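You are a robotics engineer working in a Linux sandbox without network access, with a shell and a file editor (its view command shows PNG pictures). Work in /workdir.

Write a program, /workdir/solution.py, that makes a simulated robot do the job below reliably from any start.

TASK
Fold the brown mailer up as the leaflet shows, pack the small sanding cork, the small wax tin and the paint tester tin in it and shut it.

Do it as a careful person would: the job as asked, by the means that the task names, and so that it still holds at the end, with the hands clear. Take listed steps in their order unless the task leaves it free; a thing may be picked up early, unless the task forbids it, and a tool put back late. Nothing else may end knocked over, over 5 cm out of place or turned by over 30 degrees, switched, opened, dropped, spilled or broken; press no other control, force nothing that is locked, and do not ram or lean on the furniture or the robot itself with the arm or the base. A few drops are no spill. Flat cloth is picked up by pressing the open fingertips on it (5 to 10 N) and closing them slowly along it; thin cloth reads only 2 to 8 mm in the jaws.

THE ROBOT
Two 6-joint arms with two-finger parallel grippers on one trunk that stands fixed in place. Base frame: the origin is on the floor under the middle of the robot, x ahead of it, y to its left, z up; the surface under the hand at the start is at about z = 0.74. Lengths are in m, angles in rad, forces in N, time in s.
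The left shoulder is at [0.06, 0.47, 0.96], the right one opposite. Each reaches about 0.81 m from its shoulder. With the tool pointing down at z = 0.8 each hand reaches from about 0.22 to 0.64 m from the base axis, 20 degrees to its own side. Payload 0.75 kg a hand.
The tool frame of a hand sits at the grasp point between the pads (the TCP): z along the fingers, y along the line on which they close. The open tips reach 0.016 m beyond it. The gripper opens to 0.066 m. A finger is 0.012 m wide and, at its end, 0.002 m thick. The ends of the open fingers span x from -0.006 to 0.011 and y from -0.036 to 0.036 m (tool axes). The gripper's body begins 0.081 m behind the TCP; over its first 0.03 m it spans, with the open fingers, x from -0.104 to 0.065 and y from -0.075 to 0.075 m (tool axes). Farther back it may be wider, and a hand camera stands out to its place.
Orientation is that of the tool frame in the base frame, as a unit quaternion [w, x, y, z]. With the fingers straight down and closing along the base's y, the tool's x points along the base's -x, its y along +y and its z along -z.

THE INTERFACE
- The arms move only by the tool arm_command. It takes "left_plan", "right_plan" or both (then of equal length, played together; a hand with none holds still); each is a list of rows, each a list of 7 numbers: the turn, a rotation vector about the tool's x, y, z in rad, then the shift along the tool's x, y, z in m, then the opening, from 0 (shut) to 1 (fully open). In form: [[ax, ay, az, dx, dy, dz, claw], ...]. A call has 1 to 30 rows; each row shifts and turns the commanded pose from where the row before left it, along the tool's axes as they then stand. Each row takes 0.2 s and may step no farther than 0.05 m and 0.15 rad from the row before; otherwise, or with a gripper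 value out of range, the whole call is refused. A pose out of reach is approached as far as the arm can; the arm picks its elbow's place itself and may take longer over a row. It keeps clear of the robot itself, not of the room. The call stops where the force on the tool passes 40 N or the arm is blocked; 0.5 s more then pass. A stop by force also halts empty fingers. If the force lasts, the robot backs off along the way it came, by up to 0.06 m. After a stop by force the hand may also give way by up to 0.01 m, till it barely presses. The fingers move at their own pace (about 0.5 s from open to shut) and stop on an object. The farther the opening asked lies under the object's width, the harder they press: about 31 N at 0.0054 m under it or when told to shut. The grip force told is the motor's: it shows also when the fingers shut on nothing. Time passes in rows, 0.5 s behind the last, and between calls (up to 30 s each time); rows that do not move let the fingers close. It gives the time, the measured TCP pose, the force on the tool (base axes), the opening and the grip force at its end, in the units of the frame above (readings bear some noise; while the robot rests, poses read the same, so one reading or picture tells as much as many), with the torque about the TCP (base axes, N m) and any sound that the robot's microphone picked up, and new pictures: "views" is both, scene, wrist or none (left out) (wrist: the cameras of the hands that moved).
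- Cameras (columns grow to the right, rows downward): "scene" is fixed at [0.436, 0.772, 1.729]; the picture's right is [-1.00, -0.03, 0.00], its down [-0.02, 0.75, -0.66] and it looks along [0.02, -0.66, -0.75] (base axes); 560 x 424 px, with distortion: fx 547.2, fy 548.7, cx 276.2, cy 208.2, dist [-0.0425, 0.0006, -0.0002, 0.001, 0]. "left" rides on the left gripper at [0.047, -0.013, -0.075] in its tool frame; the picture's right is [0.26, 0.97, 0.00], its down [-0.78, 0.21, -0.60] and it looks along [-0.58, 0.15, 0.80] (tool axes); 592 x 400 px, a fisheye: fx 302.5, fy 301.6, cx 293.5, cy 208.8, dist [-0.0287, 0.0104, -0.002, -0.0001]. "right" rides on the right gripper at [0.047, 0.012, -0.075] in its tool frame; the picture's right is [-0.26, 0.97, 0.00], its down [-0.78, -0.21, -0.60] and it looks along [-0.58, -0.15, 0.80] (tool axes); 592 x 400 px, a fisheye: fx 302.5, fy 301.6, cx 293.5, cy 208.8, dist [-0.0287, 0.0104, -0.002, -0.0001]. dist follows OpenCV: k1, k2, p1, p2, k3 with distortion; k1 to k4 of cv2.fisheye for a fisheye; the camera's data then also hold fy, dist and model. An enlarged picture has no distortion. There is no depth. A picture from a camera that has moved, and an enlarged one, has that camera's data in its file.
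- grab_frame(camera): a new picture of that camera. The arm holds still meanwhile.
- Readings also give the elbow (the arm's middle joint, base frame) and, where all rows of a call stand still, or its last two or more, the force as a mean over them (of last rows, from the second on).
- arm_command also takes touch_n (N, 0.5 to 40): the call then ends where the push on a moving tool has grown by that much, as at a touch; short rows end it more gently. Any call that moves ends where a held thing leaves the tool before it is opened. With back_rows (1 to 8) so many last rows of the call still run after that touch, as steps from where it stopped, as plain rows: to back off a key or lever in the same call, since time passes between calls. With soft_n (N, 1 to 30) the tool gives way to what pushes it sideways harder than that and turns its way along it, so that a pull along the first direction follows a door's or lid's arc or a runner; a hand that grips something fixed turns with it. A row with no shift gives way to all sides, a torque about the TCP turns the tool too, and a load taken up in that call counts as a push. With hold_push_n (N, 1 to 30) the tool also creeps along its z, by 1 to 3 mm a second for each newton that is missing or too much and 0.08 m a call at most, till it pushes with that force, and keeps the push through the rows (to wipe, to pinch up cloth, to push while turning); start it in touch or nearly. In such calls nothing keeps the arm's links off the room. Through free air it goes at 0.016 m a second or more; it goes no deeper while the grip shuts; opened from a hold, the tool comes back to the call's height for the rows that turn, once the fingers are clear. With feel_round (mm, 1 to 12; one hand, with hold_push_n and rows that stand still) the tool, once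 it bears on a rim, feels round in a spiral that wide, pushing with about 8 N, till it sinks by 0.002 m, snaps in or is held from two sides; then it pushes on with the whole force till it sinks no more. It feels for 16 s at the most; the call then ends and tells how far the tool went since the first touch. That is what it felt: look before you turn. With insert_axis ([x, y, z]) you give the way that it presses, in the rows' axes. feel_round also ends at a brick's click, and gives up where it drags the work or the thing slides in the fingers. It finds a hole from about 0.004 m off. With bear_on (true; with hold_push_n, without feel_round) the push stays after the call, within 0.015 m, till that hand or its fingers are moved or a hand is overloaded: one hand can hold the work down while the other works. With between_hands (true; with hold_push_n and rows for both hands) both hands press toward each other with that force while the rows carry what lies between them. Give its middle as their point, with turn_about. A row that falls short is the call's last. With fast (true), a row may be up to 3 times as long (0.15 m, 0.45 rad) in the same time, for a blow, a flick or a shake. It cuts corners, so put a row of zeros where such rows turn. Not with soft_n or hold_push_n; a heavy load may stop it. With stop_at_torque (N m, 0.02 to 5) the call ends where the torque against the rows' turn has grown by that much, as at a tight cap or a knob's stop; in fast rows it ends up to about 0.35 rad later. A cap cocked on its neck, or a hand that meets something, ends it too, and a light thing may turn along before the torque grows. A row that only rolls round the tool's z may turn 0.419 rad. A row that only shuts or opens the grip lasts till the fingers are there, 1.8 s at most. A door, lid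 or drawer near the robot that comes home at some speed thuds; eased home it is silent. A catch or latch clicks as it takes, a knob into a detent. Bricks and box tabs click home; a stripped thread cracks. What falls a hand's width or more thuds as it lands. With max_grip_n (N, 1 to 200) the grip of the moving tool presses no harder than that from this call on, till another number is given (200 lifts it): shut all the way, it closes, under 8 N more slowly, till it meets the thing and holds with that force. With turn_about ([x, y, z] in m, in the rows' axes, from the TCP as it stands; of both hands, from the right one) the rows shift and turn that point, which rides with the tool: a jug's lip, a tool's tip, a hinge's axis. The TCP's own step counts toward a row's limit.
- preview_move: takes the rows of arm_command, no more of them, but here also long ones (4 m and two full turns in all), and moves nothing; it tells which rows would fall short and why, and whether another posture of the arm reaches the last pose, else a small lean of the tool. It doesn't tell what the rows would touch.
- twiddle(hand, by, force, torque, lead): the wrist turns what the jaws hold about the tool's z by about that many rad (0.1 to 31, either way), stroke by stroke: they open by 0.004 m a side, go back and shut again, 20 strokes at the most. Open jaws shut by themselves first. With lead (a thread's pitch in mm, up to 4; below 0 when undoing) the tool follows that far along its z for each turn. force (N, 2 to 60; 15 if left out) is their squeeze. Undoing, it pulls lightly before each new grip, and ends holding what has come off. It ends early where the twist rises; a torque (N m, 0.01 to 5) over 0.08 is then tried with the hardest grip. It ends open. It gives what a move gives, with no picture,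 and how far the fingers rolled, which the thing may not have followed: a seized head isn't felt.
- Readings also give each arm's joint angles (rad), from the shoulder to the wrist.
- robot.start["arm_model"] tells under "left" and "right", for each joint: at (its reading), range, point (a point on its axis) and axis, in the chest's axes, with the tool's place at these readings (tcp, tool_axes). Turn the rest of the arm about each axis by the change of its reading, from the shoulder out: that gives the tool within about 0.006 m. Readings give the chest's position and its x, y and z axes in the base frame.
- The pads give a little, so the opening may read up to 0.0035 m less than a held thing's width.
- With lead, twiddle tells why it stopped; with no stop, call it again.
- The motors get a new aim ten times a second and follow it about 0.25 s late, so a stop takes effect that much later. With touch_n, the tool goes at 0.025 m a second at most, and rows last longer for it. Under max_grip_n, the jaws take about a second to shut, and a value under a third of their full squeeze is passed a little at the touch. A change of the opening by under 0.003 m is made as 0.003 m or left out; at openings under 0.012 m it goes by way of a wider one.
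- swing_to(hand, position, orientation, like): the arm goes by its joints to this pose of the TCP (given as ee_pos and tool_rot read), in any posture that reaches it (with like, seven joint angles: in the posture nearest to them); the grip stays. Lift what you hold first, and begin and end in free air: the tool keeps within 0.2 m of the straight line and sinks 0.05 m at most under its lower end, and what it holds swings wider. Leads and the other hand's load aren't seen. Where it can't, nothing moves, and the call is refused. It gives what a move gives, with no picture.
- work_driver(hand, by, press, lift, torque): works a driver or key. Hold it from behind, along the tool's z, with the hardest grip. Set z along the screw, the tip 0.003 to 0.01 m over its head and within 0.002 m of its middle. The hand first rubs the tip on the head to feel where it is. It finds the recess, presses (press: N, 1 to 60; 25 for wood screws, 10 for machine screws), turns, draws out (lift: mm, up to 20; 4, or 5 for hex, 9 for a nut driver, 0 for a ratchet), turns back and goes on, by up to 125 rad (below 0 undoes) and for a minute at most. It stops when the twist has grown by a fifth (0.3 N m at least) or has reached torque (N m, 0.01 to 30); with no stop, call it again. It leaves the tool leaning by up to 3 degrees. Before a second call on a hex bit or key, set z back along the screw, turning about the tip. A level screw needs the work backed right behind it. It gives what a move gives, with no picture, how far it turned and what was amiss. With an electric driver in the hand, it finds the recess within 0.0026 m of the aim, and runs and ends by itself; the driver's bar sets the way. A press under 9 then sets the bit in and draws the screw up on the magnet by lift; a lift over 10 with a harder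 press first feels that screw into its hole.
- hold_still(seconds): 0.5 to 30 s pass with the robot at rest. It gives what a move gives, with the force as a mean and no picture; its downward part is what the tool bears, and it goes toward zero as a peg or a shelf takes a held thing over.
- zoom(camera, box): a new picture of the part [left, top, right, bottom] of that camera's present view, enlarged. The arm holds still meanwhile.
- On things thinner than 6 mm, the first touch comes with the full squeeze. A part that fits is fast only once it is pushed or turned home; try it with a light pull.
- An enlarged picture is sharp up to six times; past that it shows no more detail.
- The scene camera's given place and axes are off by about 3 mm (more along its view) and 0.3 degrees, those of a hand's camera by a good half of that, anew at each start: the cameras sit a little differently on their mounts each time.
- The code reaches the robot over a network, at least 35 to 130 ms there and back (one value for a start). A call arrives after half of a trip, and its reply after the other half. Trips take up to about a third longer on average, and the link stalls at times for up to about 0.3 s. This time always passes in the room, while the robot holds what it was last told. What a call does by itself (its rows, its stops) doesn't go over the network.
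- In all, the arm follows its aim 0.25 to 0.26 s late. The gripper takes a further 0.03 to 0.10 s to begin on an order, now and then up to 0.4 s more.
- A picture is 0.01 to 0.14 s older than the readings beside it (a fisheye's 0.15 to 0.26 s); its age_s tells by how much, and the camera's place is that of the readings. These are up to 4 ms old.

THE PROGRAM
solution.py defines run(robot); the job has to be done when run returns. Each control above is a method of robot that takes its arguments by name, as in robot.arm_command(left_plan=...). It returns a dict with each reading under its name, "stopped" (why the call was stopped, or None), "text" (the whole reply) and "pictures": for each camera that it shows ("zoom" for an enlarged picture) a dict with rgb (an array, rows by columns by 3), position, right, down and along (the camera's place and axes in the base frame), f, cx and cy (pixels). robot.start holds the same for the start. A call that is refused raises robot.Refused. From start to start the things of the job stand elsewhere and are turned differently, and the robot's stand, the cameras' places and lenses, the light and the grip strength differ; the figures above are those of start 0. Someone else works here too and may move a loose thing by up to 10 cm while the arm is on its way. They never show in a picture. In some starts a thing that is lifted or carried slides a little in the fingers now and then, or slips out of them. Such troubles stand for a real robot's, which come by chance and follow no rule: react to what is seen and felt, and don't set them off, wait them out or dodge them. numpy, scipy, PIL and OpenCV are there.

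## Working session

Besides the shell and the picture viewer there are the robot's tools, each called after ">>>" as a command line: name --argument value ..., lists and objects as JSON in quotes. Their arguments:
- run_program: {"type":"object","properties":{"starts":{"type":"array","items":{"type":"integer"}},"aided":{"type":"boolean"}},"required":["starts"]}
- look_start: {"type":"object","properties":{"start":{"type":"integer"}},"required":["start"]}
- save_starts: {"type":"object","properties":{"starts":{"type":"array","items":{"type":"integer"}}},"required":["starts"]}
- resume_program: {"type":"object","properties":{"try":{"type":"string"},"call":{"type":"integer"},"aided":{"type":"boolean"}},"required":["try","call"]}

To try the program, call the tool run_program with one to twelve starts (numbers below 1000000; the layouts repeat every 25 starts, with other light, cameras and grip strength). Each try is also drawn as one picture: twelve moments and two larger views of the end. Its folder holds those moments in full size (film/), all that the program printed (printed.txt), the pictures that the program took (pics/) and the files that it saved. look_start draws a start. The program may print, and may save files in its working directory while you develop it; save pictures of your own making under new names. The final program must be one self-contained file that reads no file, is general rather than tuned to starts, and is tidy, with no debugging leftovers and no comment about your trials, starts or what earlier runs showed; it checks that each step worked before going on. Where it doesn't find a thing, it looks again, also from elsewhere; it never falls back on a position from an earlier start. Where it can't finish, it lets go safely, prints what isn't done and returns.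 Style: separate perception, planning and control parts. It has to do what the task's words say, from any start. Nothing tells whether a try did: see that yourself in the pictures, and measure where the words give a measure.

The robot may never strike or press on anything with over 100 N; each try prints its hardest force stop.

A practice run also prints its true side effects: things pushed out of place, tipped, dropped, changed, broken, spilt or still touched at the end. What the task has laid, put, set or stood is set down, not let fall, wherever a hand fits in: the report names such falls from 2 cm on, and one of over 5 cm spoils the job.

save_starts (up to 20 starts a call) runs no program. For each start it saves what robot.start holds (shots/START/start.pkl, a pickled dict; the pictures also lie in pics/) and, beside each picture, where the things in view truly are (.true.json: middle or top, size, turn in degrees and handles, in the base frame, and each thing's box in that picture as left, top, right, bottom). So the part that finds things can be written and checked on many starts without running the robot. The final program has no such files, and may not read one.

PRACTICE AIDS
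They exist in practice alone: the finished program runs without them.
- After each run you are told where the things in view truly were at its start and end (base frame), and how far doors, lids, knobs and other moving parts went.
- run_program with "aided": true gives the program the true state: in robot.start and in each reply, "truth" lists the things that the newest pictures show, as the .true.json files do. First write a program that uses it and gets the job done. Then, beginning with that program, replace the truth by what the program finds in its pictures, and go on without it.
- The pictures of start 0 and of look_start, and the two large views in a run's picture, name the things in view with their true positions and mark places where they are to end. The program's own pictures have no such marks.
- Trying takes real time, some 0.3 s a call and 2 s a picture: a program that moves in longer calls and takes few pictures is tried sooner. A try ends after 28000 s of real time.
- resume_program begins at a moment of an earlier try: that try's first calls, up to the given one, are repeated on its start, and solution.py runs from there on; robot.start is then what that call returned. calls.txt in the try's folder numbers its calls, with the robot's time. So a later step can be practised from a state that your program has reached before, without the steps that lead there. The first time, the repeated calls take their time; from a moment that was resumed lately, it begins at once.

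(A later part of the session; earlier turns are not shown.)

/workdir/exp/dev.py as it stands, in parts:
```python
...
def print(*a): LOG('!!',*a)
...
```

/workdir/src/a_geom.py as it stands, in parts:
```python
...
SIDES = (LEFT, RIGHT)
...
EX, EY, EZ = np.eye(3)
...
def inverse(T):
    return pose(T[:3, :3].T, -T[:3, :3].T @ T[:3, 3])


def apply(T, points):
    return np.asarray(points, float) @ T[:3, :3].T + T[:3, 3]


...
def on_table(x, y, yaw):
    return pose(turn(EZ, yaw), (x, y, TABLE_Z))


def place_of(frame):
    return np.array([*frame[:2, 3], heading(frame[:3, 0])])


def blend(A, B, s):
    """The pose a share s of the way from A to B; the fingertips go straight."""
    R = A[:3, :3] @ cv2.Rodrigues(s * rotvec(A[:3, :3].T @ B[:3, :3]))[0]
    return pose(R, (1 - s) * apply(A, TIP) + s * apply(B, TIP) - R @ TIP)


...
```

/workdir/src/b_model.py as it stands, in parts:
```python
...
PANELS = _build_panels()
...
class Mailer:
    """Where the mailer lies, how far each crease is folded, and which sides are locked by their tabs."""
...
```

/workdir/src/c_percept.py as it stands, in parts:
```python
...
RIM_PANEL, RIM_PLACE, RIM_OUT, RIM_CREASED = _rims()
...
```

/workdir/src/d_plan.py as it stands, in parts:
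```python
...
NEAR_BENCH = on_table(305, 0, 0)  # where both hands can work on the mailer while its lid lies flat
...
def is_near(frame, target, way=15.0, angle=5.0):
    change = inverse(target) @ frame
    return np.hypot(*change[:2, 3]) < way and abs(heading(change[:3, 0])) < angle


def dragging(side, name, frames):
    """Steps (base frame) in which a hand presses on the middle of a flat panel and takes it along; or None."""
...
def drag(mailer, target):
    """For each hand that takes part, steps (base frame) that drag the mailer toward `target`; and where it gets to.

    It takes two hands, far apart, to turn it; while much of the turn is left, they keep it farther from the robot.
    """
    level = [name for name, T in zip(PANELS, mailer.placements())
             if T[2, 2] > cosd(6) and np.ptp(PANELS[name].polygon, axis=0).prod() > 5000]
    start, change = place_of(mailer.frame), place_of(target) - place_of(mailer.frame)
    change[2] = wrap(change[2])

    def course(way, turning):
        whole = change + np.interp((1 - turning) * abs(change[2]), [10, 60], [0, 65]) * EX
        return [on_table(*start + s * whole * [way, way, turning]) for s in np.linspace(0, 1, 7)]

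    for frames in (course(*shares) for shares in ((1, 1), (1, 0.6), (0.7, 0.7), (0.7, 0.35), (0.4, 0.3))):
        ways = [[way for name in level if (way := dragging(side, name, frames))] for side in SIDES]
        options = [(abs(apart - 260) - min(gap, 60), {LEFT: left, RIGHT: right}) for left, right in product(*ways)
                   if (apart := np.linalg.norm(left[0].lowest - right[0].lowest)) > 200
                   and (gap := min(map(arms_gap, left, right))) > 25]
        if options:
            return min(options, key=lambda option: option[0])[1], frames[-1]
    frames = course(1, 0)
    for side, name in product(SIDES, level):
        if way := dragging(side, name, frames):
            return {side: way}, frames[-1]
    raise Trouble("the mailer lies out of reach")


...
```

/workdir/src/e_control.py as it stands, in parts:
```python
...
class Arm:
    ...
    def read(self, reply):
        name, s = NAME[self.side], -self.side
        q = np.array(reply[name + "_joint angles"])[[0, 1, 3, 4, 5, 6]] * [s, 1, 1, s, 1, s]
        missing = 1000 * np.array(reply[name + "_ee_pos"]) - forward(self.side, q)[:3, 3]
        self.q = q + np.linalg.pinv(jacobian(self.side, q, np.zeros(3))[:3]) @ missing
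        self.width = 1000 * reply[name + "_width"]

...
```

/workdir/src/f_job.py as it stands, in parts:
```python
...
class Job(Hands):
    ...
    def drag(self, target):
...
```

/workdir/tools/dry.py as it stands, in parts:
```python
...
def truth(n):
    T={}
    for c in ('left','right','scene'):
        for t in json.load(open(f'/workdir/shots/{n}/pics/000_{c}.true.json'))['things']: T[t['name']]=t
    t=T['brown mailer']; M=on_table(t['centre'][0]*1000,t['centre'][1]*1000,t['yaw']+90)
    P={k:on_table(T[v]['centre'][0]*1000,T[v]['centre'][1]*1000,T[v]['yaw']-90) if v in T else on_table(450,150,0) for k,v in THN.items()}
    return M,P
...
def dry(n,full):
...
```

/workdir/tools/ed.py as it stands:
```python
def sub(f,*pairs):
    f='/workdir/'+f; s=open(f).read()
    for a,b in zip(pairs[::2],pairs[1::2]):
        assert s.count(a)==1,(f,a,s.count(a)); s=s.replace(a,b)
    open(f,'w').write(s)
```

```bash
cd /workdir && sed -n 301,540p src/f_job.py; cat tools/dryrand.py; cat tools/dry.py
```

```text
            spots = [spot for spot in spots if not any(is_near(spot, frame, 90, 360) for frame, _ in blocks)]
            if transfer(thing, self.places[thing], side, spots, blocks):
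                self.stand_aside(-side)
                spots = bare_spots(self.view_from(side, looking_down(side, np.mean(spots, axis=0)[:3, 3])), spots)
                if transfer(thing, self.places[thing], side, spots, blocks):
                    break
        end = self.carry(thing, side, lambda place: transfer(thing, place, side, spots, blocks))
        self.rig.move(side, [backed_off(end, 30), hovering(end)], 20, free=True)
        self.places[thing] = on_table(*apply(end.pose, TIP)[:2], 0)
        self.seek([thing], side)

    def bring_to(self, target):
        move = self.drag if self.mailer.folds["front"] < 45 else self.shift
        self.achieve("bring the mailer into place", lambda: is_near(self.mailer.frame, target), lambda: move(target), 8)

    def drag(self, target):
        self.release(*SIDES)
        paths, frame = drag(self.mailer, target)
        self.stand_aside(RIGHT if LEFT in paths else LEFT)
        for side, path in paths.items():
            higher = self.press(side, path[0].placed(inverse(self.mailer.frame)).mirrored(side))
            path[:] = [step.moved(higher * EZ).pushing(step.push) for step in path]
        self.rig.follow(paths, 10)
        self.mailer = self.mailer.at(frame)
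        self.holds = dict.fromkeys(paths, "drag")
        self.release(*SIDES)

    def shift(self, target):
        self.release(*SIDES)
        self.hold_panel(LEFT if self.mailer.frame[1, 3] > -30 else RIGHT, "front wall", front_hold, 0, target)
        self.release(*SIDES)

    # ---- folding

    def nip(self, side, u, edge_v, radius, top):
        """Lifts a flap off the table by its cut edge, far enough for the crease to keep some of it."""
        level = self.press(side, at_edge(np.array([u, edge_v + 5, 0])).pushing(-EZ))
        start = np.array([u, edge_v + 1, level])
        butting = at_edge(start)
        self.do(side, [butting.pushing(push) for push in ([0, -2.5, -1], [0, -3, -8], [0, -NIP_FORCE, -6])], 1.5)
        start += (self.now(side).pose - butting.pose)[:3, 3] * [0, 1, 1]
        self.do(side, nip_arc(start, radius, top), 14)
        self.do(side, [self.now(side).moved([0, 15, 10])])
        self.withdraw(side)

    def nip_ear(self, end):
        self.hold_down(LEFT, floor_hold)
        self.nip(RIGHT, end * 78, EAR_END_V, 49, 36)
        self.look({(EAR_AT[end], RIGHT): 11})

    def raise_wall(self, end):
        ear, top = (EAR_AT[end], RIGHT), 80 if end == BACK else 58
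        self.fold(ear, 6, lambda: self.nip_ear(end), 6)
        self.hold_down(LEFT, floor_hold)
        start, *wedge = under_ear(end)
        self.approach(RIGHT, start)
        self.do(RIGHT, wedge, 8)
        self.do(RIGHT, wall_raised(end, np.linspace(0, top, 5)))
        self.do(RIGHT, wall_raised(end, [0.7 * top, kept(top)]))
        self.withdraw(RIGHT, opening=32)
        self.look({WALL_AT[end]: kept(top), ear: 24})

    def stand_wall_up(self, end):
        """Bends a wall far over by one of its ears, so that it springs back to about upright."""
        wall, ear = WALL_AT[end], (EAR_AT[end], RIGHT)
        self.fold(wall, 17, lambda: self.raise_wall(end))
        self.release(*SIDES)
        grip = wall_gripped(end, self.mailer.folds[wall], self.mailer.folds[ear])
        self.approach(RIGHT, grip.opened(36))
        self.do(RIGHT, [grip])
        over, back = wall_overbent(end, self.mailer)
        self.rig.move(RIGHT, over)
        self.rig.wait(10)
        self.rig.move(RIGHT, back)
        self.mailer = self.mailer.at(BENCH)
        self.withdraw(RIGHT, 80, 36)
        self.look({wall: 81, ear: 0})

    def turn_flap(self, side, name, hold, top, seconds):
        self.hold_down(-side, hold)
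        folds, flap = self.mailer.folds_from(side), as_left(name, side)
        steps, rest = flap_turned(folds, flap, folds[flap], top), kept(top, seconds)
        self.approach(side, steps[0].opened(24))
        self.do(side, steps[:1])
        self.do(side, steps)
        self.rig.wait(seconds)
        self.do(side, flap_turned(folds, flap, rest, top)[::-2])
        self.withdraw(side, 60, 24)
        self.look({name: rest})

    def crimp_flap(self, side, name, hold):
        self.fold(name, 55, lambda: self.turn_flap(side, name, hold, 122, 6))
        self.hold_down(-side, hold)
        start, *sweep = crimp(self.mailer.folds_from(side), as_left(name, side))
        self.approach(side, start, 40)
        self.do(side, sweep[:5])
        self.do(side, sweep[5:])
        self.rig.wait(0.8)
        self.do(side, [step.pushing([0, 0, 0]) for step in sweep[-2::-1]] + [start])
        self.withdraw(side, 45)
        self.look({name: 90})

    def fold_flaps(self, side, names, hold, least):
        for name in names:
            self.fold(name, 55, lambda: self.turn_flap(side, name, hold, 122, 6))
        for name in names:
            self.fold(name, least, lambda: self.crimp_flap(side, name, hold))

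    def hold_for_side(self, side):
        if self.holds.get(-side) != "front wall":
            self.hold_panel(-side, "front wall", front_hold, 16, SIDE_BENCH[side])
            self.look({"front": 90})

    def nip_side(self, side):
        self.hold_for_side(side)
        self.nip(side, -10, INNER_END_V, 58, 46)
        self.look({("top", side): 6, ("inner", side): 6})

    def raise_side(self, side):
        self.achieve(f"lift the {NAME[side]} side", lambda: side_lift(self.mailer, side) > 6, lambda: self.nip_side(side), 6)
        self.hold_for_side(side)
        start, *steps = side_raised()
        self.approach(side, start)
        self.do(side, steps[:3], 8)
        self.do(side, steps[3:])
        self.rig.wait(4)
        self.do(side, steps[9:4:-1])
        self.withdraw(side)
        self.look({("outer", side): 46, ("top", side): 25, ("inner", side): 10})

    def roll_side(self, side):
        """Rolls a side over the ears and rubs its tabs into their slots."""
        self.fold(("outer", side), 28, lambda: self.raise_side(side))
        if self.mailer.locked:
            self.hold_for_side(side)
        else:
            self.hold_panel(-side, "back ear", back_ear_hold, 7)
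            self.look({"back": 87})
        strokes, hold, clicks = side_rolled(self.mailer.folds_from(side)), self.now(-side), self.rig.clicks
        self.travel(side, strokes[0][0].moved([0, 30, 8]))
        for stroke in strokes:
            self.do(side, stroke)
        # The side cannot sink while the back wall leans either way, so that is eased to and fro.
        for stroke, back in zip([side_gathered()] + [side_rubbed()] * 8, (85, 85, 85, 82, 88, 80, 86, 78, 90)):
            if not self.mailer.locked:
                self.do(-side, [hold.placed(PANELS["back"].turned(back - self.mailer.folds["back"]))])
            self.do(side, stroke, 2)
            self.do(side, side_eased())
            if self.rig.clicks > clicks:
                break
        self.do(side, side_released(), 15, free=True)
        self.withdraw(side)
        self.lift_off(-side)

    def lock_side(self, side):
        """A side counts as locked if it stays rolled, and its tabs were heard or have been pressed down firmly."""
        clicks, forces = self.rig.clicks, [14, 18, 22]
        rolled = {(name, side): ROLLED[name] for name in SIDE_PANELS}
        if not self.mailer.is_rolled(side):
            self.roll_side(side)
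            self.look(rolled)
        while forces and self.rig.clicks == clicks and self.mailer.is_rolled(side):
            self.press(side, rim_hold(forces.pop(0)))
            self.lift_off(side)
            self.look(rolled)
        if self.mailer.is_rolled(side):
            self.mailer = Mailer(self.mailer.frame, self.mailer.folds, (*self.mailer.locked, side))

    # ---- packing and shutting

    def pack(self, thing):
        self.release(*SIDES)
        self.bring_to(PACKING_BENCH)
        self.stand_aside(RIGHT)
        frame, blocks = self.mailer.frame, self.thing_blocks(but=thing) + mailer_blocks(self.mailer)
        if not grasps(thing, self.places[thing], LEFT, [(BERTHS[thing].tilt, 0)], blocks):
            self.set_aside(thing)
        end = self.carry(thing, LEFT, lambda place: stowing(thing, place, frame, blocks))
        step = pushed_out(end.placed(inverse(frame)), BERTHS[thing])
        self.do(LEFT, [step], 4)
        self.do(LEFT, [backed_off(step, 40), backed_off(step, 85)], 15, free=True)
        self.places[thing] = shifted(frame, CARD * EZ)
        self.seek([thing], LEFT)
        self.look()

    def open_lid(self):
        """Bends the lid back up by its tuck flap."""
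        self.hold_down(RIGHT, rim_hold)
        steps = lid_opened(self.mailer.folds, self.mailer.folds["lid"], -15)
        self.approach(LEFT, steps[0].opened(30))
        self.do(LEFT, steps[:1])
        self.do(LEFT, steps)
        self.rig.wait(10)
        self.do(LEFT, lid_opened(self.mailer.folds, -15, 5))
        self.withdraw(LEFT, 60, 30)
        self.look({"lid": 5, "tuck": self.mailer.folds["tuck"]})

    def tuck_lid_in(self):
        """The lid has to stand well open at first: only while it springs against a finger can the tuck flap be curled."""
        self.achieve("open the lid again", lambda: self.mailer.folds["lid"] < 25, self.open_lid)
        start, *steps = lid_tucked(self.mailer.folds["lid"], self.mailer.folds["tuck"])
        self.travel(LEFT, start.moved([20, 25, 22]))
        self.do(LEFT, [start.moved([10, 0, 8])], free=True)
        self.do(LEFT, [start] + steps[:4], 6)
        self.do(LEFT, steps[4:], 6)

    def shut_lid(self):
        self.hold_down(RIGHT, rim_hold)
        if self.mailer.folds["lid"] < 72:
            self.tuck_lid_in()
        else:
            self.approach(LEFT, lid_pressed(65))
        self.do(LEFT, [lid_pressed(angle) for angle in (80, 85, 90)] + [lid_pressed(90).pushing(-8 * EZ)] * 2, 4)
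        self.rig.wait(10)
        self.do(LEFT, [lid_pressed(angle) for angle in (85, 75, 60)], 5)
        self.withdraw(LEFT)
        self.lift_off(RIGHT)
        self.rig.wait(5)
        self.look({"lid": 90, "tuck": 90})


def run(robot):
    job = Job(robot)
    stages = job.stages()
    for number, stage in enumerate(stages.values()):
        try:
            stage()
        except (Unfinished, Trouble, robot.Refused) as reason:
            job.let_go()
            print(f"Giving up: {reason}. Still to do: {'; '.join(list(stages)[number:])}.")
            return
    print("The mailer is folded, packed and shut.")
__name__='x'
exec(open('/workdir/tools/dry.py').read())
real=[truth(n) for n in range(25)]
if sys.argv[1]=='show':
    print(np.array([place_of(m) for m,_ in real]).round().astype(int).tolist())
    P=np.array([place_of(p) for _,P in real for p in P.values()]); print(P.min(0),P.max(0),np.hypot(P[:,0],P[:,1]).max(), max(min(np.hypot(p[0]-60,p[1]-470),np.hypot(p[0]-60,p[1]+470)) for p in P)); sys.exit()
for seed in range(int(sys.argv[1]),int(sys.argv[2])):
    r=np.random.default_rng(seed)
    while True:
        M=on_table(r.uniform(230,520),r.uniform(-340,20),r.normal(-15,25) if r.random()<.5 else r.uniform(-180,180))
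        pts=apply(M,RIM_PLACE)
        if pts[:,0].max()<760 and pts[:,0].min()>110: break
    P={}
    for t in THINGS:
        while True:
            p=on_table(r.uniform(275,640),r.uniform(-130,340),r.uniform(-180,180))
            if np.hypot(*p[:2,3])<660 and all(np.linalg.norm(p[:3,3]-q[:3,3])>80 for q in P.values()) and np.linalg.norm(p[:3,3]-M[:3,3])>150: break
        P[t]=p
    truth=lambda n:(M,dict(P))
    print('seed',seed,place_of(M).round().astype(int),[place_of(p).round().astype(int).tolist() for p in P.values()],end=' ')
    try: dry(seed%25,False)
    except Exception: print('CRASH',traceback.format_exc()[-400:])
# kinematic dry run of the whole job: python3 tools/dry.py [full] starts...
import os; os.environ['OMP_NUM_THREADS']='1'; os.environ['OPENBLAS_NUM_THREADS']='1'
import sys,pickle,json,time,traceback
exec(open('/workdir/tools/clear.py').read())
THN={CORK:'small sanding cork',WAX:'small wax tin',PAINT:'paint tester tin'}
def truth(n):
    T={}
    for c in ('left','right','scene'):
        for t in json.load(open(f'/workdir/shots/{n}/pics/000_{c}.true.json'))['things']: T[t['name']]=t
    t=T['brown mailer']; M=on_table(t['centre'][0]*1000,t['centre'][1]*1000,t['yaw']+90)
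    P={k:on_table(T[v]['centre'][0]*1000,T[v]['centre'][1]*1000,T[v]['yaw']-90) if v in T else on_table(450,150,0) for k,v in THN.items()}
    return M,P
class Stop(Exception): pass
class Fake:
    Refused=ValueError
    def __init__(s,n): s.start=pickle.load(open(f'/workdir/shots/{n}/start.pkl','rb'))
class Calibrator:
    def __init__(s,c): s.c=c
    def refined(s,v,f): S['cal'].append(len(v)); return s.c
def _play(self,paths,free,carrying):
    j=S['job']; who=[f.name for f in traceback.extract_stack() if f.filename=='<string>' and f.name not in('<lambda>','achieve','fold','run','do','move','follow')]
    S['t']+=.5+.2*len(list(paths.values())[0])
    for side,steps in paths.items():
        a=self.arms[side]
        for st in steps:
            q0=a.q; a.command_for(st); a.q=a.servo.aim; a.width=st.opening
            if a.q[4]<.22 or abs(a.q-q0).max()>.45 or solve_arm(side,st.pose,.04) is None: S['warn'].add(f"{'/'.join(who[-3:])}:{'LR'[side<0]}"+(' q5' if a.q[4]<.22 else ' jump' if abs(a.q-q0).max()>.45 else ' limit'))
            for th,p in S['P'].items():
                if st.opening<th.width and th not in S['held'] and np.linalg.norm(apply(st.pose,TIP)-p[:3,3])<14: S['held'][th]=(side,inverse(st.pose)@p)
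                if S['held'].get(th,(0,))[0]==side:
                    if st.opening>th.width: del S['held'][th]; S['log'].append(f"{th.name[0]}{'LR'[side<0]}{np.degrees(np.arccos(-st.pose[2,2])):.0f}>{p[:2,3].round().astype(int)}")
                    else: S['P'][th]=st.pose@S['held'][th][1]; a.width=th.width
        if S['full'] and j.mailer: S['frames'].append(('/'.join(who[-3:]),j.mailer,side,steps,self.arms[-side].goal,dict(S['P'])))
    if who[-1]=='drag': S['log'].append(f'drag{len(paths)}')
    if 'roll_side' in who[-2:]: self.clicks+=.3
Rig._play=_play; Rig.wait=lambda s,t:S.__setitem__('t',S['t']+t+.5); Rig.hand_view=Rig.scene_view=lambda *a:S.__setitem__('pics',S['pics']+1)
find_blank=lambda v:S['M']; fit_mailer=lambda v,m,l:m; find_thing=lambda t,*a:(S['P'][t],True)
bare_spots=lambda v,spots:[s for s in spots if all(np.linalg.norm(s[:3,3]-p[:3,3])>75 for p in S['P'].values())]
def dry(n,full):
    global S
    M,P=truth(n); S=dict(M=M,P=P,held={},t=0,pics=0,log=[],warn=set(),cal=[],full=full,frames=[]); t0=time.time()
    j=S['job']=Job(Fake(n))
    if not full:
        def stop(*a): raise Stop
        j.stand_wall_up=stop
    try: [s() for s in j.stages().values()]
    except Stop: pass
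    except (Unfinished,Trouble) as e: print('FAIL',repr(e))
    print(n,'t%d'%S['t'],'pics',S['pics'],'cpu%d'%(time.time()-t0),S['cal'],*S['log'],*sorted(S['warn']),flush=True)
    return S
if __name__=='__main__':
    for n in sys.argv[1:]:
        if n!='full': dry(int(n),'full' in sys.argv)
```

```bash
cd /workdir && python3 tools/dryrand.py show; grep -h -A1 FAIL /tmp/r1.txt /tmp/r2.txt | cut -c1-260 | head -90; nproc
```

```text
[[346, -193, 5], [375, -88, -54], [301, -124, 25], [398, -101, -26], [493, -242, -33], [327, -82, -11], [355, -141, -10], [406, -163, -11], [234, -98, 1], [330, -315, 23], [355, -33, -33], [326, -136, 18], [306, -81, 1], [339, -198, -21], [382, -235, -15], [259, -7, -12], [372, 6, -33], [343, -159, 30], [391, -201, -24], [297, -59, 0], [399, -178, -38], [415, -153, -85], [339, -79, 39], [448, -99, -138], [424, -118, -92]]
[ 277. -106. -175.] [631. 331. 178.] 656.7815466348001 702.3688489675493
FAIL Unfinished('could not set the sanding cork aside')
3 t155 pics 46 cpu3 [13] pL0>[330 400] wL0>[330 500]
--
seed 10 [ 507 -265 -126] [[462, -66, 68], [582, 70, 164], [550, 259, 156]] FAIL Unfinished('could not bring the mailer into place')
10 t274 pics 56 cpu7 [13] pL0>[330 400] wL30>[330 500] sL48>[430 400]
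--
FAIL Unfinished('could not set the sanding cork aside')
16 t140 pics 45 cpu2 [12] pL0>[330 400] wL0>[330 500]
--
FAIL Unfinished('could not set the sanding cork aside')
18 t126 pics 41 cpu1 [12] pL0>[330 400] view_from/travel/_play:L limit
--
FAIL Unfinished('could not set the sanding cork aside')
6 t133 pics 42 cpu1 [13] pL30>[330 400]
--
FAIL Unfinished('could not set the sanding cork aside')
13 t159 pics 46 cpu1 [13] wL0>[330 400] pL15>[330 500]
--
FAIL Unfinished('could not set the sanding cork aside')
22 t145 pics 45 cpu2 [12] pL0>[330 400] wL15>[330 500]
--
FAIL Unfinished('could not set the sanding cork aside')
8 t167 pics 46 cpu2 [13] pL30>[330 400] wL15>[330 500]
--
FAIL Unfinished('could not set the sanding cork aside')
0 t143 pics 45 cpu1 [12] pL0>[330 400] wL0>[330 500]
--
seed 78 [351 -11 121] [[411, 138, -43], [585, -13, 77], [534, 278, -96]] FAIL Unfinished('could not bring the mailer into place')
3 t277 pics 56 cpu4 [13] pL0>[330 400] sL0>[330 500] wL42>[410 450] set_aside/carry/_play:L q5
seed 79 [ 497 -314 -167] [[307, -71, -8], [412, -81, 44], [462, 161, -140]] FAIL Unfinished('could not bring the mailer into place')
4 t275 pics 56 cpu5 [13] pL0>[330 400] sL15>[330 500] wL30>[410 450] bring_to/drag/_play:R q5
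--
FAIL Unfinished('could not set the sanding cork aside')
19 t156 pics 46 cpu2 [13] wL0>[330 400] pL0>[330 500]
--
FAIL Unfinished('could not set the wax tin aside')
0 t153 pics 46 cpu3 [13] pL0>[330 400] sL42>[330 500]
--
FAIL Unfinished('could not set the sanding cork aside')
2 t142 pics 45 cpu1 [12] wL0>[330 400] pL0>[330 500]
--
FAIL Unfinished('could not set the sanding cork aside')
3 t158 pics 46 cpu2 [13] wL0>[330 400] pL48>[410 475] hover/travel/_play:L q5
--
FAIL Unfinished('could not set the sanding cork aside')
6 t131 pics 42 cpu1 [13] wL0>[330 400]
--
FAIL Unfinished('could not set the sanding cork aside')
7 t146 pics 45 cpu1 [12] pL0>[330 400] wL0>[330 500]
--
FAIL Unfinished('could not set the sanding cork aside')
8 t147 pics 46 cpu1 [13] pL0>[330 425] wL0>[330 525]
--
seed 126 [ 384 -295 -143] [[313, 96, -116], [381, -76, 81], [448, 203, -60]] FAIL Unfinished('could not bring the mailer into place')
1 t275 pics 56 cpu6 [13] pL0>[330 400] sL0>[330 500] wL15>[410 450] bring_to/drag/_play:L q5
--
FAIL Unfinished('could not set the sanding cork aside')
4 t122 pics 41 cpu1 [12] pL15>[330 400] set_aside/carry/_play:L limit
--
seed 131 [ 417 -124 -126] [[305, 333, 141], [486, 168, 137], [562, 198, 80]] FAIL Unfinished('could not bring the mailer into place')
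6 t269 pics 56 cpu5 [13] sL0>[330 425] pLnan>[330 525] wL0>[410 475]
--
FAIL Unfinished('could not set the sanding cork aside')
7 t141 pics 45 cpu1 [12] wL0>[330 400] pL0>[330 500]
--
seed 135 [ 389 -239  175] [[357, -43, 147], [459, 279, 32], [478, -53, -140]] FAIL Unfinished('could not bring the mailer into place')
10 t288 pics 56 cpu5 [13] wL0>[330 400] sL0>[330 500] pL30>[410 450] bring_to/drag/_play:L limit drag/press/_play:L limit
--
seed 138 [396 -57 158] [[590, 148, 54], [399, 133, -106], [384, 254, 91]] FAIL Unfinished('could not bring the mailer into place')
13 t297 pics 60 cpu5 [13] pL0>[330 400] sL48>[370  20] sL0>[330 500] wL0>[410 450]
--
FAIL Unfinished('could not set the sanding cork aside')
14 t153 pics 46 cpu2 [13] pL0>[330 400] wL0>[330 500]
--
FAIL Unfinished('could not set the sanding cork aside')
17 t119 pics 41 cpu1 [12] wL0>[330 400]
--
FAIL Unfinished('could not set the sanding cork aside')
2 t148 pics 45 cpu2 [12] pL0>[330 400] wL0>[330 500]
--
seed 193 [ 377 -249 -133] [[299, 127, -6], [451, 146, 99], [599, 223, -128]] FAIL Unfinished('could not bring the mailer into place')
18 t274 pics 56 cpu5 [13] pL0>[330 400] wL0>[330 500] sL0>[410 450] set_aside/carry/_play:L limit
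--
FAIL Unfinished('could not set the sanding cork aside')
6 t144 pics 45 cpu1 [12] pL0>[330 400] wL15>[330 500]
2
```

```bash
cd /workdir && cat > /tmp/lay.py <<'EOF'
__name__='x'
exec(open('/workdir/tools/dry.py').read())
for n in range(25):
    M,P=truth(n)
    print(n,place_of(M).round().astype(int),[place_of(p).round().astype(int).tolist() for p in P.values()], [int(np.hypot(*p[:2,3])) for p in P.values()],[int(min(np.hypot(p[0,3]-60,p[1,3]-470),np.hypot(p[0,3]-60,p[1,3]+470))) for p in P.values()])
EOF
python3 /tmp/lay.py; cat shots/0/pics/000_scene.true.json | head -c 2500
```

```text
0 [ 346 -193    5] [[631, 61, 18], [469, 52, -144], [619, 216, 158]] [633, 471, 655] [702, 584, 614]
1 [375 -88 -54] [[295, 214, 17], [441, 224, 144], [590, 232, 161]] [364, 494, 633] [347, 453, 580]
2 [ 301 -124   25] [[541, 229, -44], [304, 237, 171], [487, 127, -80]] [587, 385, 503] [537, 337, 547]
3 [ 398 -101  -26] [[458, 174, 97], [284, 90, 149], [576, 23, -140]] [489, 297, 576] [496, 441, 682]
4 [ 493 -242  -33] [[360, -24, 32], [326, 100, 72], [533, 14, 132]] [360, 340, 533] [537, 455, 657]
5 [327 -82 -11] [[454, 26, 96], [504, 224, -1], [364, 197, 83]] [454, 551, 413] [593, 507, 408]
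6 [ 355 -141  -10] [[571, 206, -36], [295, 119, -42], [406, 202, -39]] [607, 318, 453] [575, 422, 437]
7 [ 406 -163  -11] [[456, 106, 134], [328, 172, 66], [340, 67, -81]] [468, 370, 346] [537, 400, 490]
8 [234 -98   1] [[332, 101, -79], [422, 166, 121], [444, 245, -15]] [347, 453, 507] [458, 472, 445]
9 [ 330 -315   23] [[294, 206, -4], [316, 32, -78], [497, -28, 122]] [358, 317, 497] [352, 507, 621]
10 [355 -33 -33] [[558, 206, 157], [305, 241, 109], [427, 221, 104]] [594, 388, 480] [563, 335, 443]
11 [ 326 -136   18] [[311, 147, -63], [283, 26, -102], [408, 154, 43]] [343, 284, 436] [409, 496, 470]
12 [306 -81   1] [[571, 224, -90], [425, 131, -123], [310, 177, 53]] [613, 444, 356] [567, 498, 385]
13 [ 339 -198  -21] [[589, -52, 13], [517, 192, -46], [311, 108, 35]] [591, 551, 329] [674, 534, 440]
14 [ 382 -235  -15] [[576, -106, -2], [484, 210, -85], [519, 34, -106]] [585, 527, 520] [631, 497, 633]
15 [259  -7 -12] [[466, 323, -54], [436, 170, 178], [314, 268, -96]] [566, 467, 412] [431, 481, 324]
16 [372   6 -33] [[471, 314, -138], [530, 134, -137], [323, 217, 81]] [566, 546, 389] [439, 577, 364]
17 [ 343 -159   30] [[371, 151, 135], [503, 277, 91], [322, 234, -88]] [400, 574, 398] [445, 483, 352]
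18 [ 391 -201  -24] [[383, 150, 85], [420, 70, 91], [531, 98, -146]] [411, 425, 539] [454, 538, 600]
19 [297 -59   0] [[324, 331, 21], [401, 208, -16], [493, 274, 137]] [463, 451, 564] [298, 430, 475]
20 [ 399 -178  -38] [[375, 121, -92], [506, 77, 117], [277, 132, 138]] [394, 511, 306] [470, 594, 401]
21 [ 415 -153  -85] [[412, 106, -34], [311, 180, -28], [422, 195, 36]] [425, 359, 464] [506, 383, 454]
22 [339 -79  39] [[352, 291, 166], [464, 269, 102], [629, 189, -85]] [456, 536, 656] [342, 451, 634]
23 [ 448  -99 -138] [[575, 98, -175], [301, 217, -146], [389, 148, -45]] [583, 371, 416] [635, 349, 460]
24 [ 424 -118  -92] [[470, 74, 153], [506, 216, -149], [332, 167, 87]] [475, 550, 371] [570, 513, 407]
{"time_s": 0.0, "things": [{"name": "brown mailer", "centre": [0.346, -0.193, 0.741], "size": [0.176, 0.108, 0.003], "yaw": -85.0, "tilt": 0, "foot_top_z": [0.74, 0.743], "box": [298, 155, 350, 208]}, {"name": "small sanding cork", "centre": [0.631, 0.061, 0.749], "size": [0.044, 0.068, 0.019], "yaw": 108.0, "tilt": 0, "foot_top_z": [0.74, 0.759], "box": [180, 246, 215, 273]}, {"name": "brown mailer inside", "top": [0.35, -0.193, 0.743], "size": [0.132, 0.081], "yaw": -85.0}, {"name": "small wax tin", "centre": [0.469, 0.052, 0.75], "size": [0.05, 0.05, 0.02], "yaw": -54.0, "tilt": 0, "foot_top_z": [0.74, 0.76], "box": [259, 245, 282, 268]}, {"name": "paint tester tin", "centre": [0.619, 0.216, 0.753], "size": [0.044, 0.044, 0.026], "yaw": -112.0, "tilt": 0, "foot_top_z": [0.74, 0.766], "box": [183, 307, 205, 332]}, {"name": "brown mailer back wall", "centre": [0.428, -0.186, 0.741], "moves": "turns", "axis": [0.09, -1.0, 0.0], "pivot": [0.399, -0.189, 0.741], "now": -0.0, "shut_open": [90.0, 0.0], "box": [276, 158, 305, 209]}, {"name": "brown mailer front wall", "centre":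 [0.263, -0.201, 0.741], "moves": "turns", "axis": [-0.09, 1.0, 0.0], "pivot": [0.292, -0.198, 0.741], "now": -0.0, "shut_open": [90.0, 0.0], "box": [340, 155, 373, 206]}, {"name": "brown mailer right outer wall", "centre": [0.356, -0.31, 0.741], "moves": "turns", "axis": [-1.0, -0.09, 0.0], "pivot": [0.353, -0.281, 0.741], "now": -0.0, "shut_open": [90.0, 0.0], "box": [296, 141, 340, 157]}, {"name": "brown mailer right back ear", "centre": [0.436, -0.295, 0.741], "handles": [[0.434, -0.313, 0.741]], "moves": "turns", "axis": [-1.0, -0.09, 0.0], "pivot": [0.436, -0.271, 0.741], "now": 0.0, "shut_open": [90.0, 0.0], "box": [277, 145, 297, 160]}, {"name": "brown mailer right front ear", "centre": [0.274, -0.309, 0.741], "handles": [[0.279, -0.327, 0.741]], "moves": "turns", "axis": [-1.0, -0.09, 0.0], "pivot": [0.269, -0.285, 0.741], "now": -0.0, "shut_open": [90.0, 0.0], "box": [338, 143, 361, 156]}, {"name": "brown mailer right wall top", "centre": [0.358, -0.343, 0.741], "moves": "turns", "axis": [-1.0, -0.09, 0.0], "pivot": [0.358, -0.339, 0.741], "now": 0.0, "shut_open": [90.0, 0.0], "box": [297, 139, 336, 143]}, {"name": "brown mailer left outer wall", "centre": [0.335, -0.076, 0.741], "moves": "turns", "axis": [1.0, 0.09, 0.0], "pivot": [0.338, -0.105, 0.741], "now": -0.0, "shut_open": [90.0, 0.0], "box": [305, 206, 354, 228]}, {"name": "brown mailer left back ear", "centre": [0.417,
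```

```bash
cd /workdir; cat tools/d1.py; cat mk.sh; cat exp/full.py; cat exp/x.py; ls exp; grep -n "RIM_PLACE" src/*.py | head -3
```

```text
__name__='x'
exec(open('/workdir/tools/dry.py').read())
for n in map(int,sys.argv[1:]):
    M,P=truth(n); out=[place_of(M).round()]
    m=Mailer(M)
    for k in range(8):
        if is_near(m.frame,NEAR_BENCH): break
        try: paths,f=drag(m,NEAR_BENCH)
        except Trouble as t: out.append(t); break
        out.append({'LR'[s<0]:apply(inverse(m.frame),p[0].lowest)[:2].round().astype(int).tolist() for s,p in paths.items()}); m=Mailer(f); out.append(place_of(f).round())
    print(n,*out)
#!/bin/bash
# mk.sh exp/x.py [checkpoint.pkl ...]
cd /workdir; cat src/*.py exp/dev.py > solution.py
x=$1; shift
[ -n "$1" ] && echo "CK='$(for f in "$@"; do base64 -w0 $f; echo -n ' '; done)'" >> solution.py
cat $x >> solution.py; python3 -c "import ast;ast.parse(open('solution.py').read())"; date
def run(robot):
    watch(); dev_run(robot)
def run(robot):
    watch()
    def stop(*a): raise Unfinished('go on (end of test)')
    Job.bring_to=stop
    dev_run(robot)
base0.py
cal0.pkl
dev.py
full.py
s1.py
s2.py
sidelib.py
x.py
src/c_percept.py:113:RIM_PANEL, RIM_PLACE, RIM_OUT, RIM_CREASED = _rims()
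src/c_percept.py:126:        middle = np.einsum("nij,nj->ni", T[:, :3, :3], RIM_PLACE[rim]) + T[:, :3, 3]
src/c_percept.py:147:        self.flat = RIM_PLACE[self.rim] + CARD / 2 * face[seen, None] * EZ
```

View /workdir/shots/23/pics/000_scene.png

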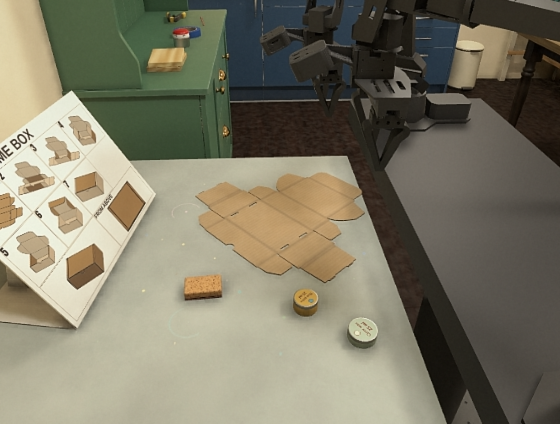

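```bash
cd /workdir && cat > /tmp/lay2.py <<'EOF'
__name__='x'
exec(open('/workdir/tools/dry.py').read())
for n in range(25):
    M,P=truth(n); pts=apply(M,RIM_PLACE)
    print(n,place_of(M).round().astype(int),pts.min(0)[:2].round(),pts.max(0)[:2].round(), apply(M,[77,0,0])[:2].round(), np.hypot(pts[:,0],pts[:,1]).max().round())
for p in ([507,-265,-126],[351,-11,121],[497,-314,-167],[384,-295,-143],[417,-124,-126],[389,-239,175],[396,-57,158],[377,-249,-133],[448,-99,-138]):
    m=Mailer(on_table(*p)); out=[p,apply(m.frame,RIM_PLACE)[:,0].min().round()]
    for k in range(8):
        if is_near(m.frame,NEAR_BENCH): break
        try: paths,f=drag(m,NEAR_BENCH)
        except Trouble as t: out.append(t); break
        out.append({'LR'[s<0]:apply(inverse(m.frame),p[0].lowest)[:2].round().astype(int).tolist() for s,p in paths.items()}); m=Mailer(f); out.append(place_of(f).round())
        if k>3: break
    print(*out)
EOF
python3 /tmp/lay2.py
```

```text
0 [ 346 -193    5] [ 227. -406.] [616.  20.] [ 423. -186.] 656.0
1 [375 -88 -54] [ 180. -338.] [588.  72.] [ 420. -150.] 638.0
2 [ 301 -124   25] [ 157. -332.] [566.  84.] [371. -91.] 570.0
3 [ 398 -101  -26] [ 253. -308.] [662. 106.] [ 467. -135.] 682.0
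4 [ 493 -242  -33] [ 341. -450.] [748. -43.] [ 558. -284.] 820.0
5 [327 -82 -11] [ 200. -295.] [599. 131.] [403. -97.] 607.0
6 [ 355 -141  -10] [ 230. -354.] [627.  72.] [ 431. -154.] 654.0
7 [ 406 -163  -11] [ 279. -376.] [678.  50.] [ 482. -178.] 709.0
8 [234 -98   1] [ 121. -309.] [502. 113.] [311. -97.] 523.0
9 [ 330 -315   23] [ 188. -524.] [ 597. -106.] [ 401. -285.] 666.0
10 [355 -33 -33] [ 203. -241.] [610. 166.] [420. -75.] 623.0
11 [ 326 -136   18] [ 190. -348.] [596.  76.] [ 399. -112.] 607.0
12 [306 -81   1] [ 193. -292.] [574. 130.] [383. -80.] 588.0
13 [ 339 -198  -21] [ 199. -408.] [607.  12.] [ 411. -226.] 664.0
14 [ 382 -235  -15] [ 250. -447.] [653. -23.] [ 456. -255.] 720.0
15 [259  -7 -12] [ 131. -220.] [531. 206.] [334. -23.] 531.0
16 [372   6 -33] [ 220. -202.] [627. 205.] [437. -36.] 633.0
17 [ 343 -159   30] [ 195. -362.] [602.  44.] [ 410. -121.] 608.0
18 [ 391 -201  -24] [ 248. -409.] [657.   7.] [ 461. -232.] 710.0
19 [297 -59   0] [ 185. -270.] [564. 152.] [374. -59.] 575.0
20 [ 399 -178  -38] [ 235. -394.] [645.  14.] [ 460. -225.] 709.0
21 [ 415 -153  -85] [ 202. -423.] [628. -34.] [ 422. -230.] 651.0
22 [339 -79  39] [ 172. -269.] [583. 138.] [399. -31.] 584.0
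23 [ 448  -99 -138] [ 210. -322.] [621.  86.] [ 391. -151.] 660.0
24 [ 424 -118  -92] [ 212. -386.] [636.  -3.] [ 421. -195.] 653.0
[507, -265, -126] 294.0 {'R': [5, -10]} [ 370.    0. -126.] {'L': [-11, 2]} [ 370.    0. -126.] {'L': [-11, 2]} [ 370.    0. -126.] {'L': [-11, 2]} [ 370.    0. -126.] {'L': [-11, 2]} [ 370.    0. -126.]
[351, -11, 121] 146.0 {'L': [2, -11]} [370.   0. 121.] {'L': [174, -6], 'R': [-86, 11]} [355.   0.  48.] {'L': [173, 6], 'R': [-10, -177]} [305.   0.  -0.]
[497, -314, -167] 225.0 {'R': [10, -4]} [ 370.    0. -167.] {'L': [-9, -6]} [ 370.    0. -167.] {'L': [-9, -6]} [ 370.    0. -167.] {'L': [-9, -6]} [ 370.    0. -167.] {'L': [-9, -6]} [ 370.    0. -167.]
[384, -295, -143] 136.0 {'L': [-11, -116]} [ 370.    0. -143.] {'L': [-11, -1]} [ 370.    0. -143.] {'L': [-11, -1]} [ 370.    0. -143.] {'L': [-11, -1]} [ 370.    0. -143.] {'L': [-11, -1]} [ 370.    0. -143.]
[417, -124, -126] 204.0 {'L': [-10, 3]} [ 370.    0. -126.] {'L': [-11, 2]} [ 370.    0. -126.] {'L': [-11, 2]} [ 370.    0. -126.] {'L': [-11, 2]} [ 370.    0. -126.] {'L': [-11, 2]} [ 370.    0. -126.]
[389, -239, 175] 119.0 {'L': [-7, -126]} [370.   0. 175.] {'L': [-5, -191], 'R': [91, 8]} [370.   0. 122.] {'L': [2, -11]} [370.   0. 122.] {'L': [2, -11]} [370.   0. 122.] {'L': [2, -11]} [370.   0. 122.]
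[396, -57, 158] 128.0 {'L': [-5, -10]} [370.   0. 158.] {'L': [-4, -10]} [370.   0. 158.] {'L': [-4, -10]} [370.   0. 158.] {'L': [-4, -10]} [370.   0. 158.] {'L': [-4, -10]} [370.   0. 158.]
[377, -249, -133] 151.0 {'R': [10, -4]} [ 370.    0. -133.] {'L': [-11, 1]} [ 370.    0. -133.] {'L': [-11, 1]} [ 370.    0. -133.] {'L': [-11, 1]} [ 370.    0. -133.] {'L': [-11, 1]} [ 370.    0. -133.]
[448, -99, -138] 210.0 {'L': [-6, -108], 'R': [2, 171]} [417. -59. -97.] {'L': [-4, 10], 'R': [235, -9]} [342.   0. -39.] {'L': [3, 193], 'R': [153, -3]} [305.   0.  -0.]
```

```bash
cd /workdir && cat > /tmp/lay3.py <<'EOF'
__name__='x'
exec(open('/workdir/tools/dry.py').read())
level=[name for name in PANELS if np.ptp(PANELS[name].polygon, axis=0).prod() > 5000]
print(level)
def ok(a,b):
    frames=[on_table(*(np.array(a)+s*(np.array(b)-a))) for s in np.linspace(0,1,3)]
    ways = [[way for name in level if (way := dragging(side, name, frames))] for side in SIDES]
    return sum(1 for left, right in product(*ways) if (apart := np.linalg.norm(left[0].lowest - right[0].lowest)) > 200 and (gap := min(map(arms_gap, left, right))) > 25)
for yaw in range(-180,181,15):
    if abs(yaw)<30: continue
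    print(yaw,[[ok((x,y,yaw),(x,y,yaw-np.sign(yaw)*30)) for y in (-60,0,60)] for x in (370,400,430,450)],flush=True)
EOF
time python3 /tmp/lay3.py
```

```text
['floor', 'front', 'back', 'lid', 'tuck', ('outer', 1), ('inner', 1), ('outer', -1), ('inner', -1)]
-180 [[3, 3, 3], [5, 6, 6], [5, 6, 6], [9, 10, 10]]
-165 [[3, 3, 3], [3, 3, 3], [5, 6, 6], [7, 10, 10]]
-150 [[1, 1, 0], [3, 3, 2], [4, 6, 4], [6, 10, 4]]
-135 [[0, 0, 0], [2, 2, 0], [4, 4, 3], [3, 3, 2]]
-120 [[2, 2, 2], [1, 1, 2], [6, 5, 9], [6, 7, 5]]
-105 [[3, 5, 8], [5, 3, 5], [6, 4, 11], [5, 4, 8]]
-90 [[3, 5, 9], [3, 5, 9], [8, 4, 7], [4, 4, 7]]
-75 [[5, 10, 10], [4, 13, 12], [4, 7, 12], [4, 3, 7]]
-60 [[10, 10, 10], [12, 13, 8], [6, 8, 4], [5, 12, 8]]
-45 [[11, 6, 9], [11, 7, 4], [10, 8, 12], [15, 8, 8]]
-30 [[6, 7, 6], [13, 8, 7], [8, 7, 7], [7, 7, 7]]
30 [[4, 6, 6], [5, 6, 13], [5, 6, 6], [5, 6, 6]]
45 [[8, 7, 10], [3, 7, 10], [9, 6, 9], [5, 6, 13]]
60 [[8, 8, 7], [7, 12, 9], [2, 7, 6], [4, 10, 4]]
75 [[7, 7, 5], [11, 11, 5], [11, 8, 5], [8, 4, 5]]
90 [[6, 4, 3], [6, 4, 3], [8, 5, 8], [8, 5, 5]]
105 [[6, 4, 4], [4, 3, 4], [10, 5, 8], [7, 5, 6]]
120 [[1, 1, 3], [1, 1, 3], [8, 5, 6], [5, 6, 6]]
135 [[0, 3, 3], [0, 5, 4], [2, 3, 6], [2, 3, 3]]
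150 [[3, 3, 3], [5, 5, 5], [4, 9, 6], [5, 13, 10]]
165 [[4, 4, 4], [4, 4, 4], [7, 8, 8], [12, 12, 10]]
180 [[4, 4, 4], [7, 8, 7], [8, 7, 7], [11, 11, 11]]
real	0m15.395s
user	0m15.354s
sys	0m0.036s
```

```bash
cd /workdir && cat tools/ed.py; python3 - <<'EOF'
exec(open('/workdir/tools/ed.py').read())
sub('src/d_plan.py',"[10, 60], [0, 65]) * EX","[10, 60, 120], [0, 65, 125]) * EX",
"(0.7, 0.35), (0.4, 0.3))):","(0.7, 0.35), (0.4, 0.3), (0.5, 0.16))):")
EOF
cat > tools/d2.py <<'EOF'
__name__='x'
exec(open('/workdir/tools/dry.py').read())
from collections import Counter
C=Counter()
for seed in range(int(sys.argv[1]),int(sys.argv[2])):
    r=np.random.default_rng(seed)
    while True:
        M=on_table(r.uniform(220,560),r.uniform(-380,40),r.uniform(-180,180))
        pts=apply(M,RIM_PLACE)
        if pts[:,0].max()<770 and pts[:,0].min()>110: break
    m=Mailer(M); out=[place_of(M).round()]; far=0; n=None
    for k in range(8):
        if is_near(m.frame,NEAR_BENCH): n=k; break
        try: paths,f=drag(m,NEAR_BENCH)
        except Trouble as t: out.append(t); break
        out.append(''.join('LR'[s<0] for s in paths))
        far=max(far,*[apply(blend(m.frame,f,s),RIM_PLACE)[:,0].max() for s in np.linspace(0,1,9)]); m=Mailer(f); out.append(place_of(f).round())
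    C[n]+=1
    if n is None or n>4 or far>max(pts[:,0].max()+5,665): print(seed,n,round(pts[:,0].max()),round(far),*out,flush=True)
print(C)
EOF
(python3 tools/d2.py 0 60 > /tmp/a.txt & python3 tools/d2.py 60 120 > /tmp/b.txt; wait); cat /tmp/a.txt /tmp/b.txt
```

```text
def sub(f,*pairs):
    f='/workdir/'+f; s=open(f).read()
    for a,b in zip(pairs[::2],pairs[1::2]):
        assert s.count(a)==1,(f,a,s.count(a)); s=s.replace(a,b)
    open(f,'w').write(s)
4 3 664 673 [ 541. -165.  171.] LR [457. -50. 111.] LR [350.   0.  45.] LR [305.   0.   0.]
Counter({2: 24, 3: 15, 1: 13, 4: 8})
64 4 683 706 [ 541. -160. -156.] LR [ 492.  -96. -109.] LR [414. -29. -71.] LR [329.   0. -28.] LR [305.   0.   0.]
66 3 679 684 [ 534.  -89. -154.] LR [ 447.  -27. -100.] LR [344.   0. -40.] LR [305.   0.   0.]
98 2 686 701 [ 541.  -22. -154.] LR [409.  -7. -46.] LR [305.   0.   0.]
Counter({2: 23, 1: 20, 3: 12, 4: 5})
```

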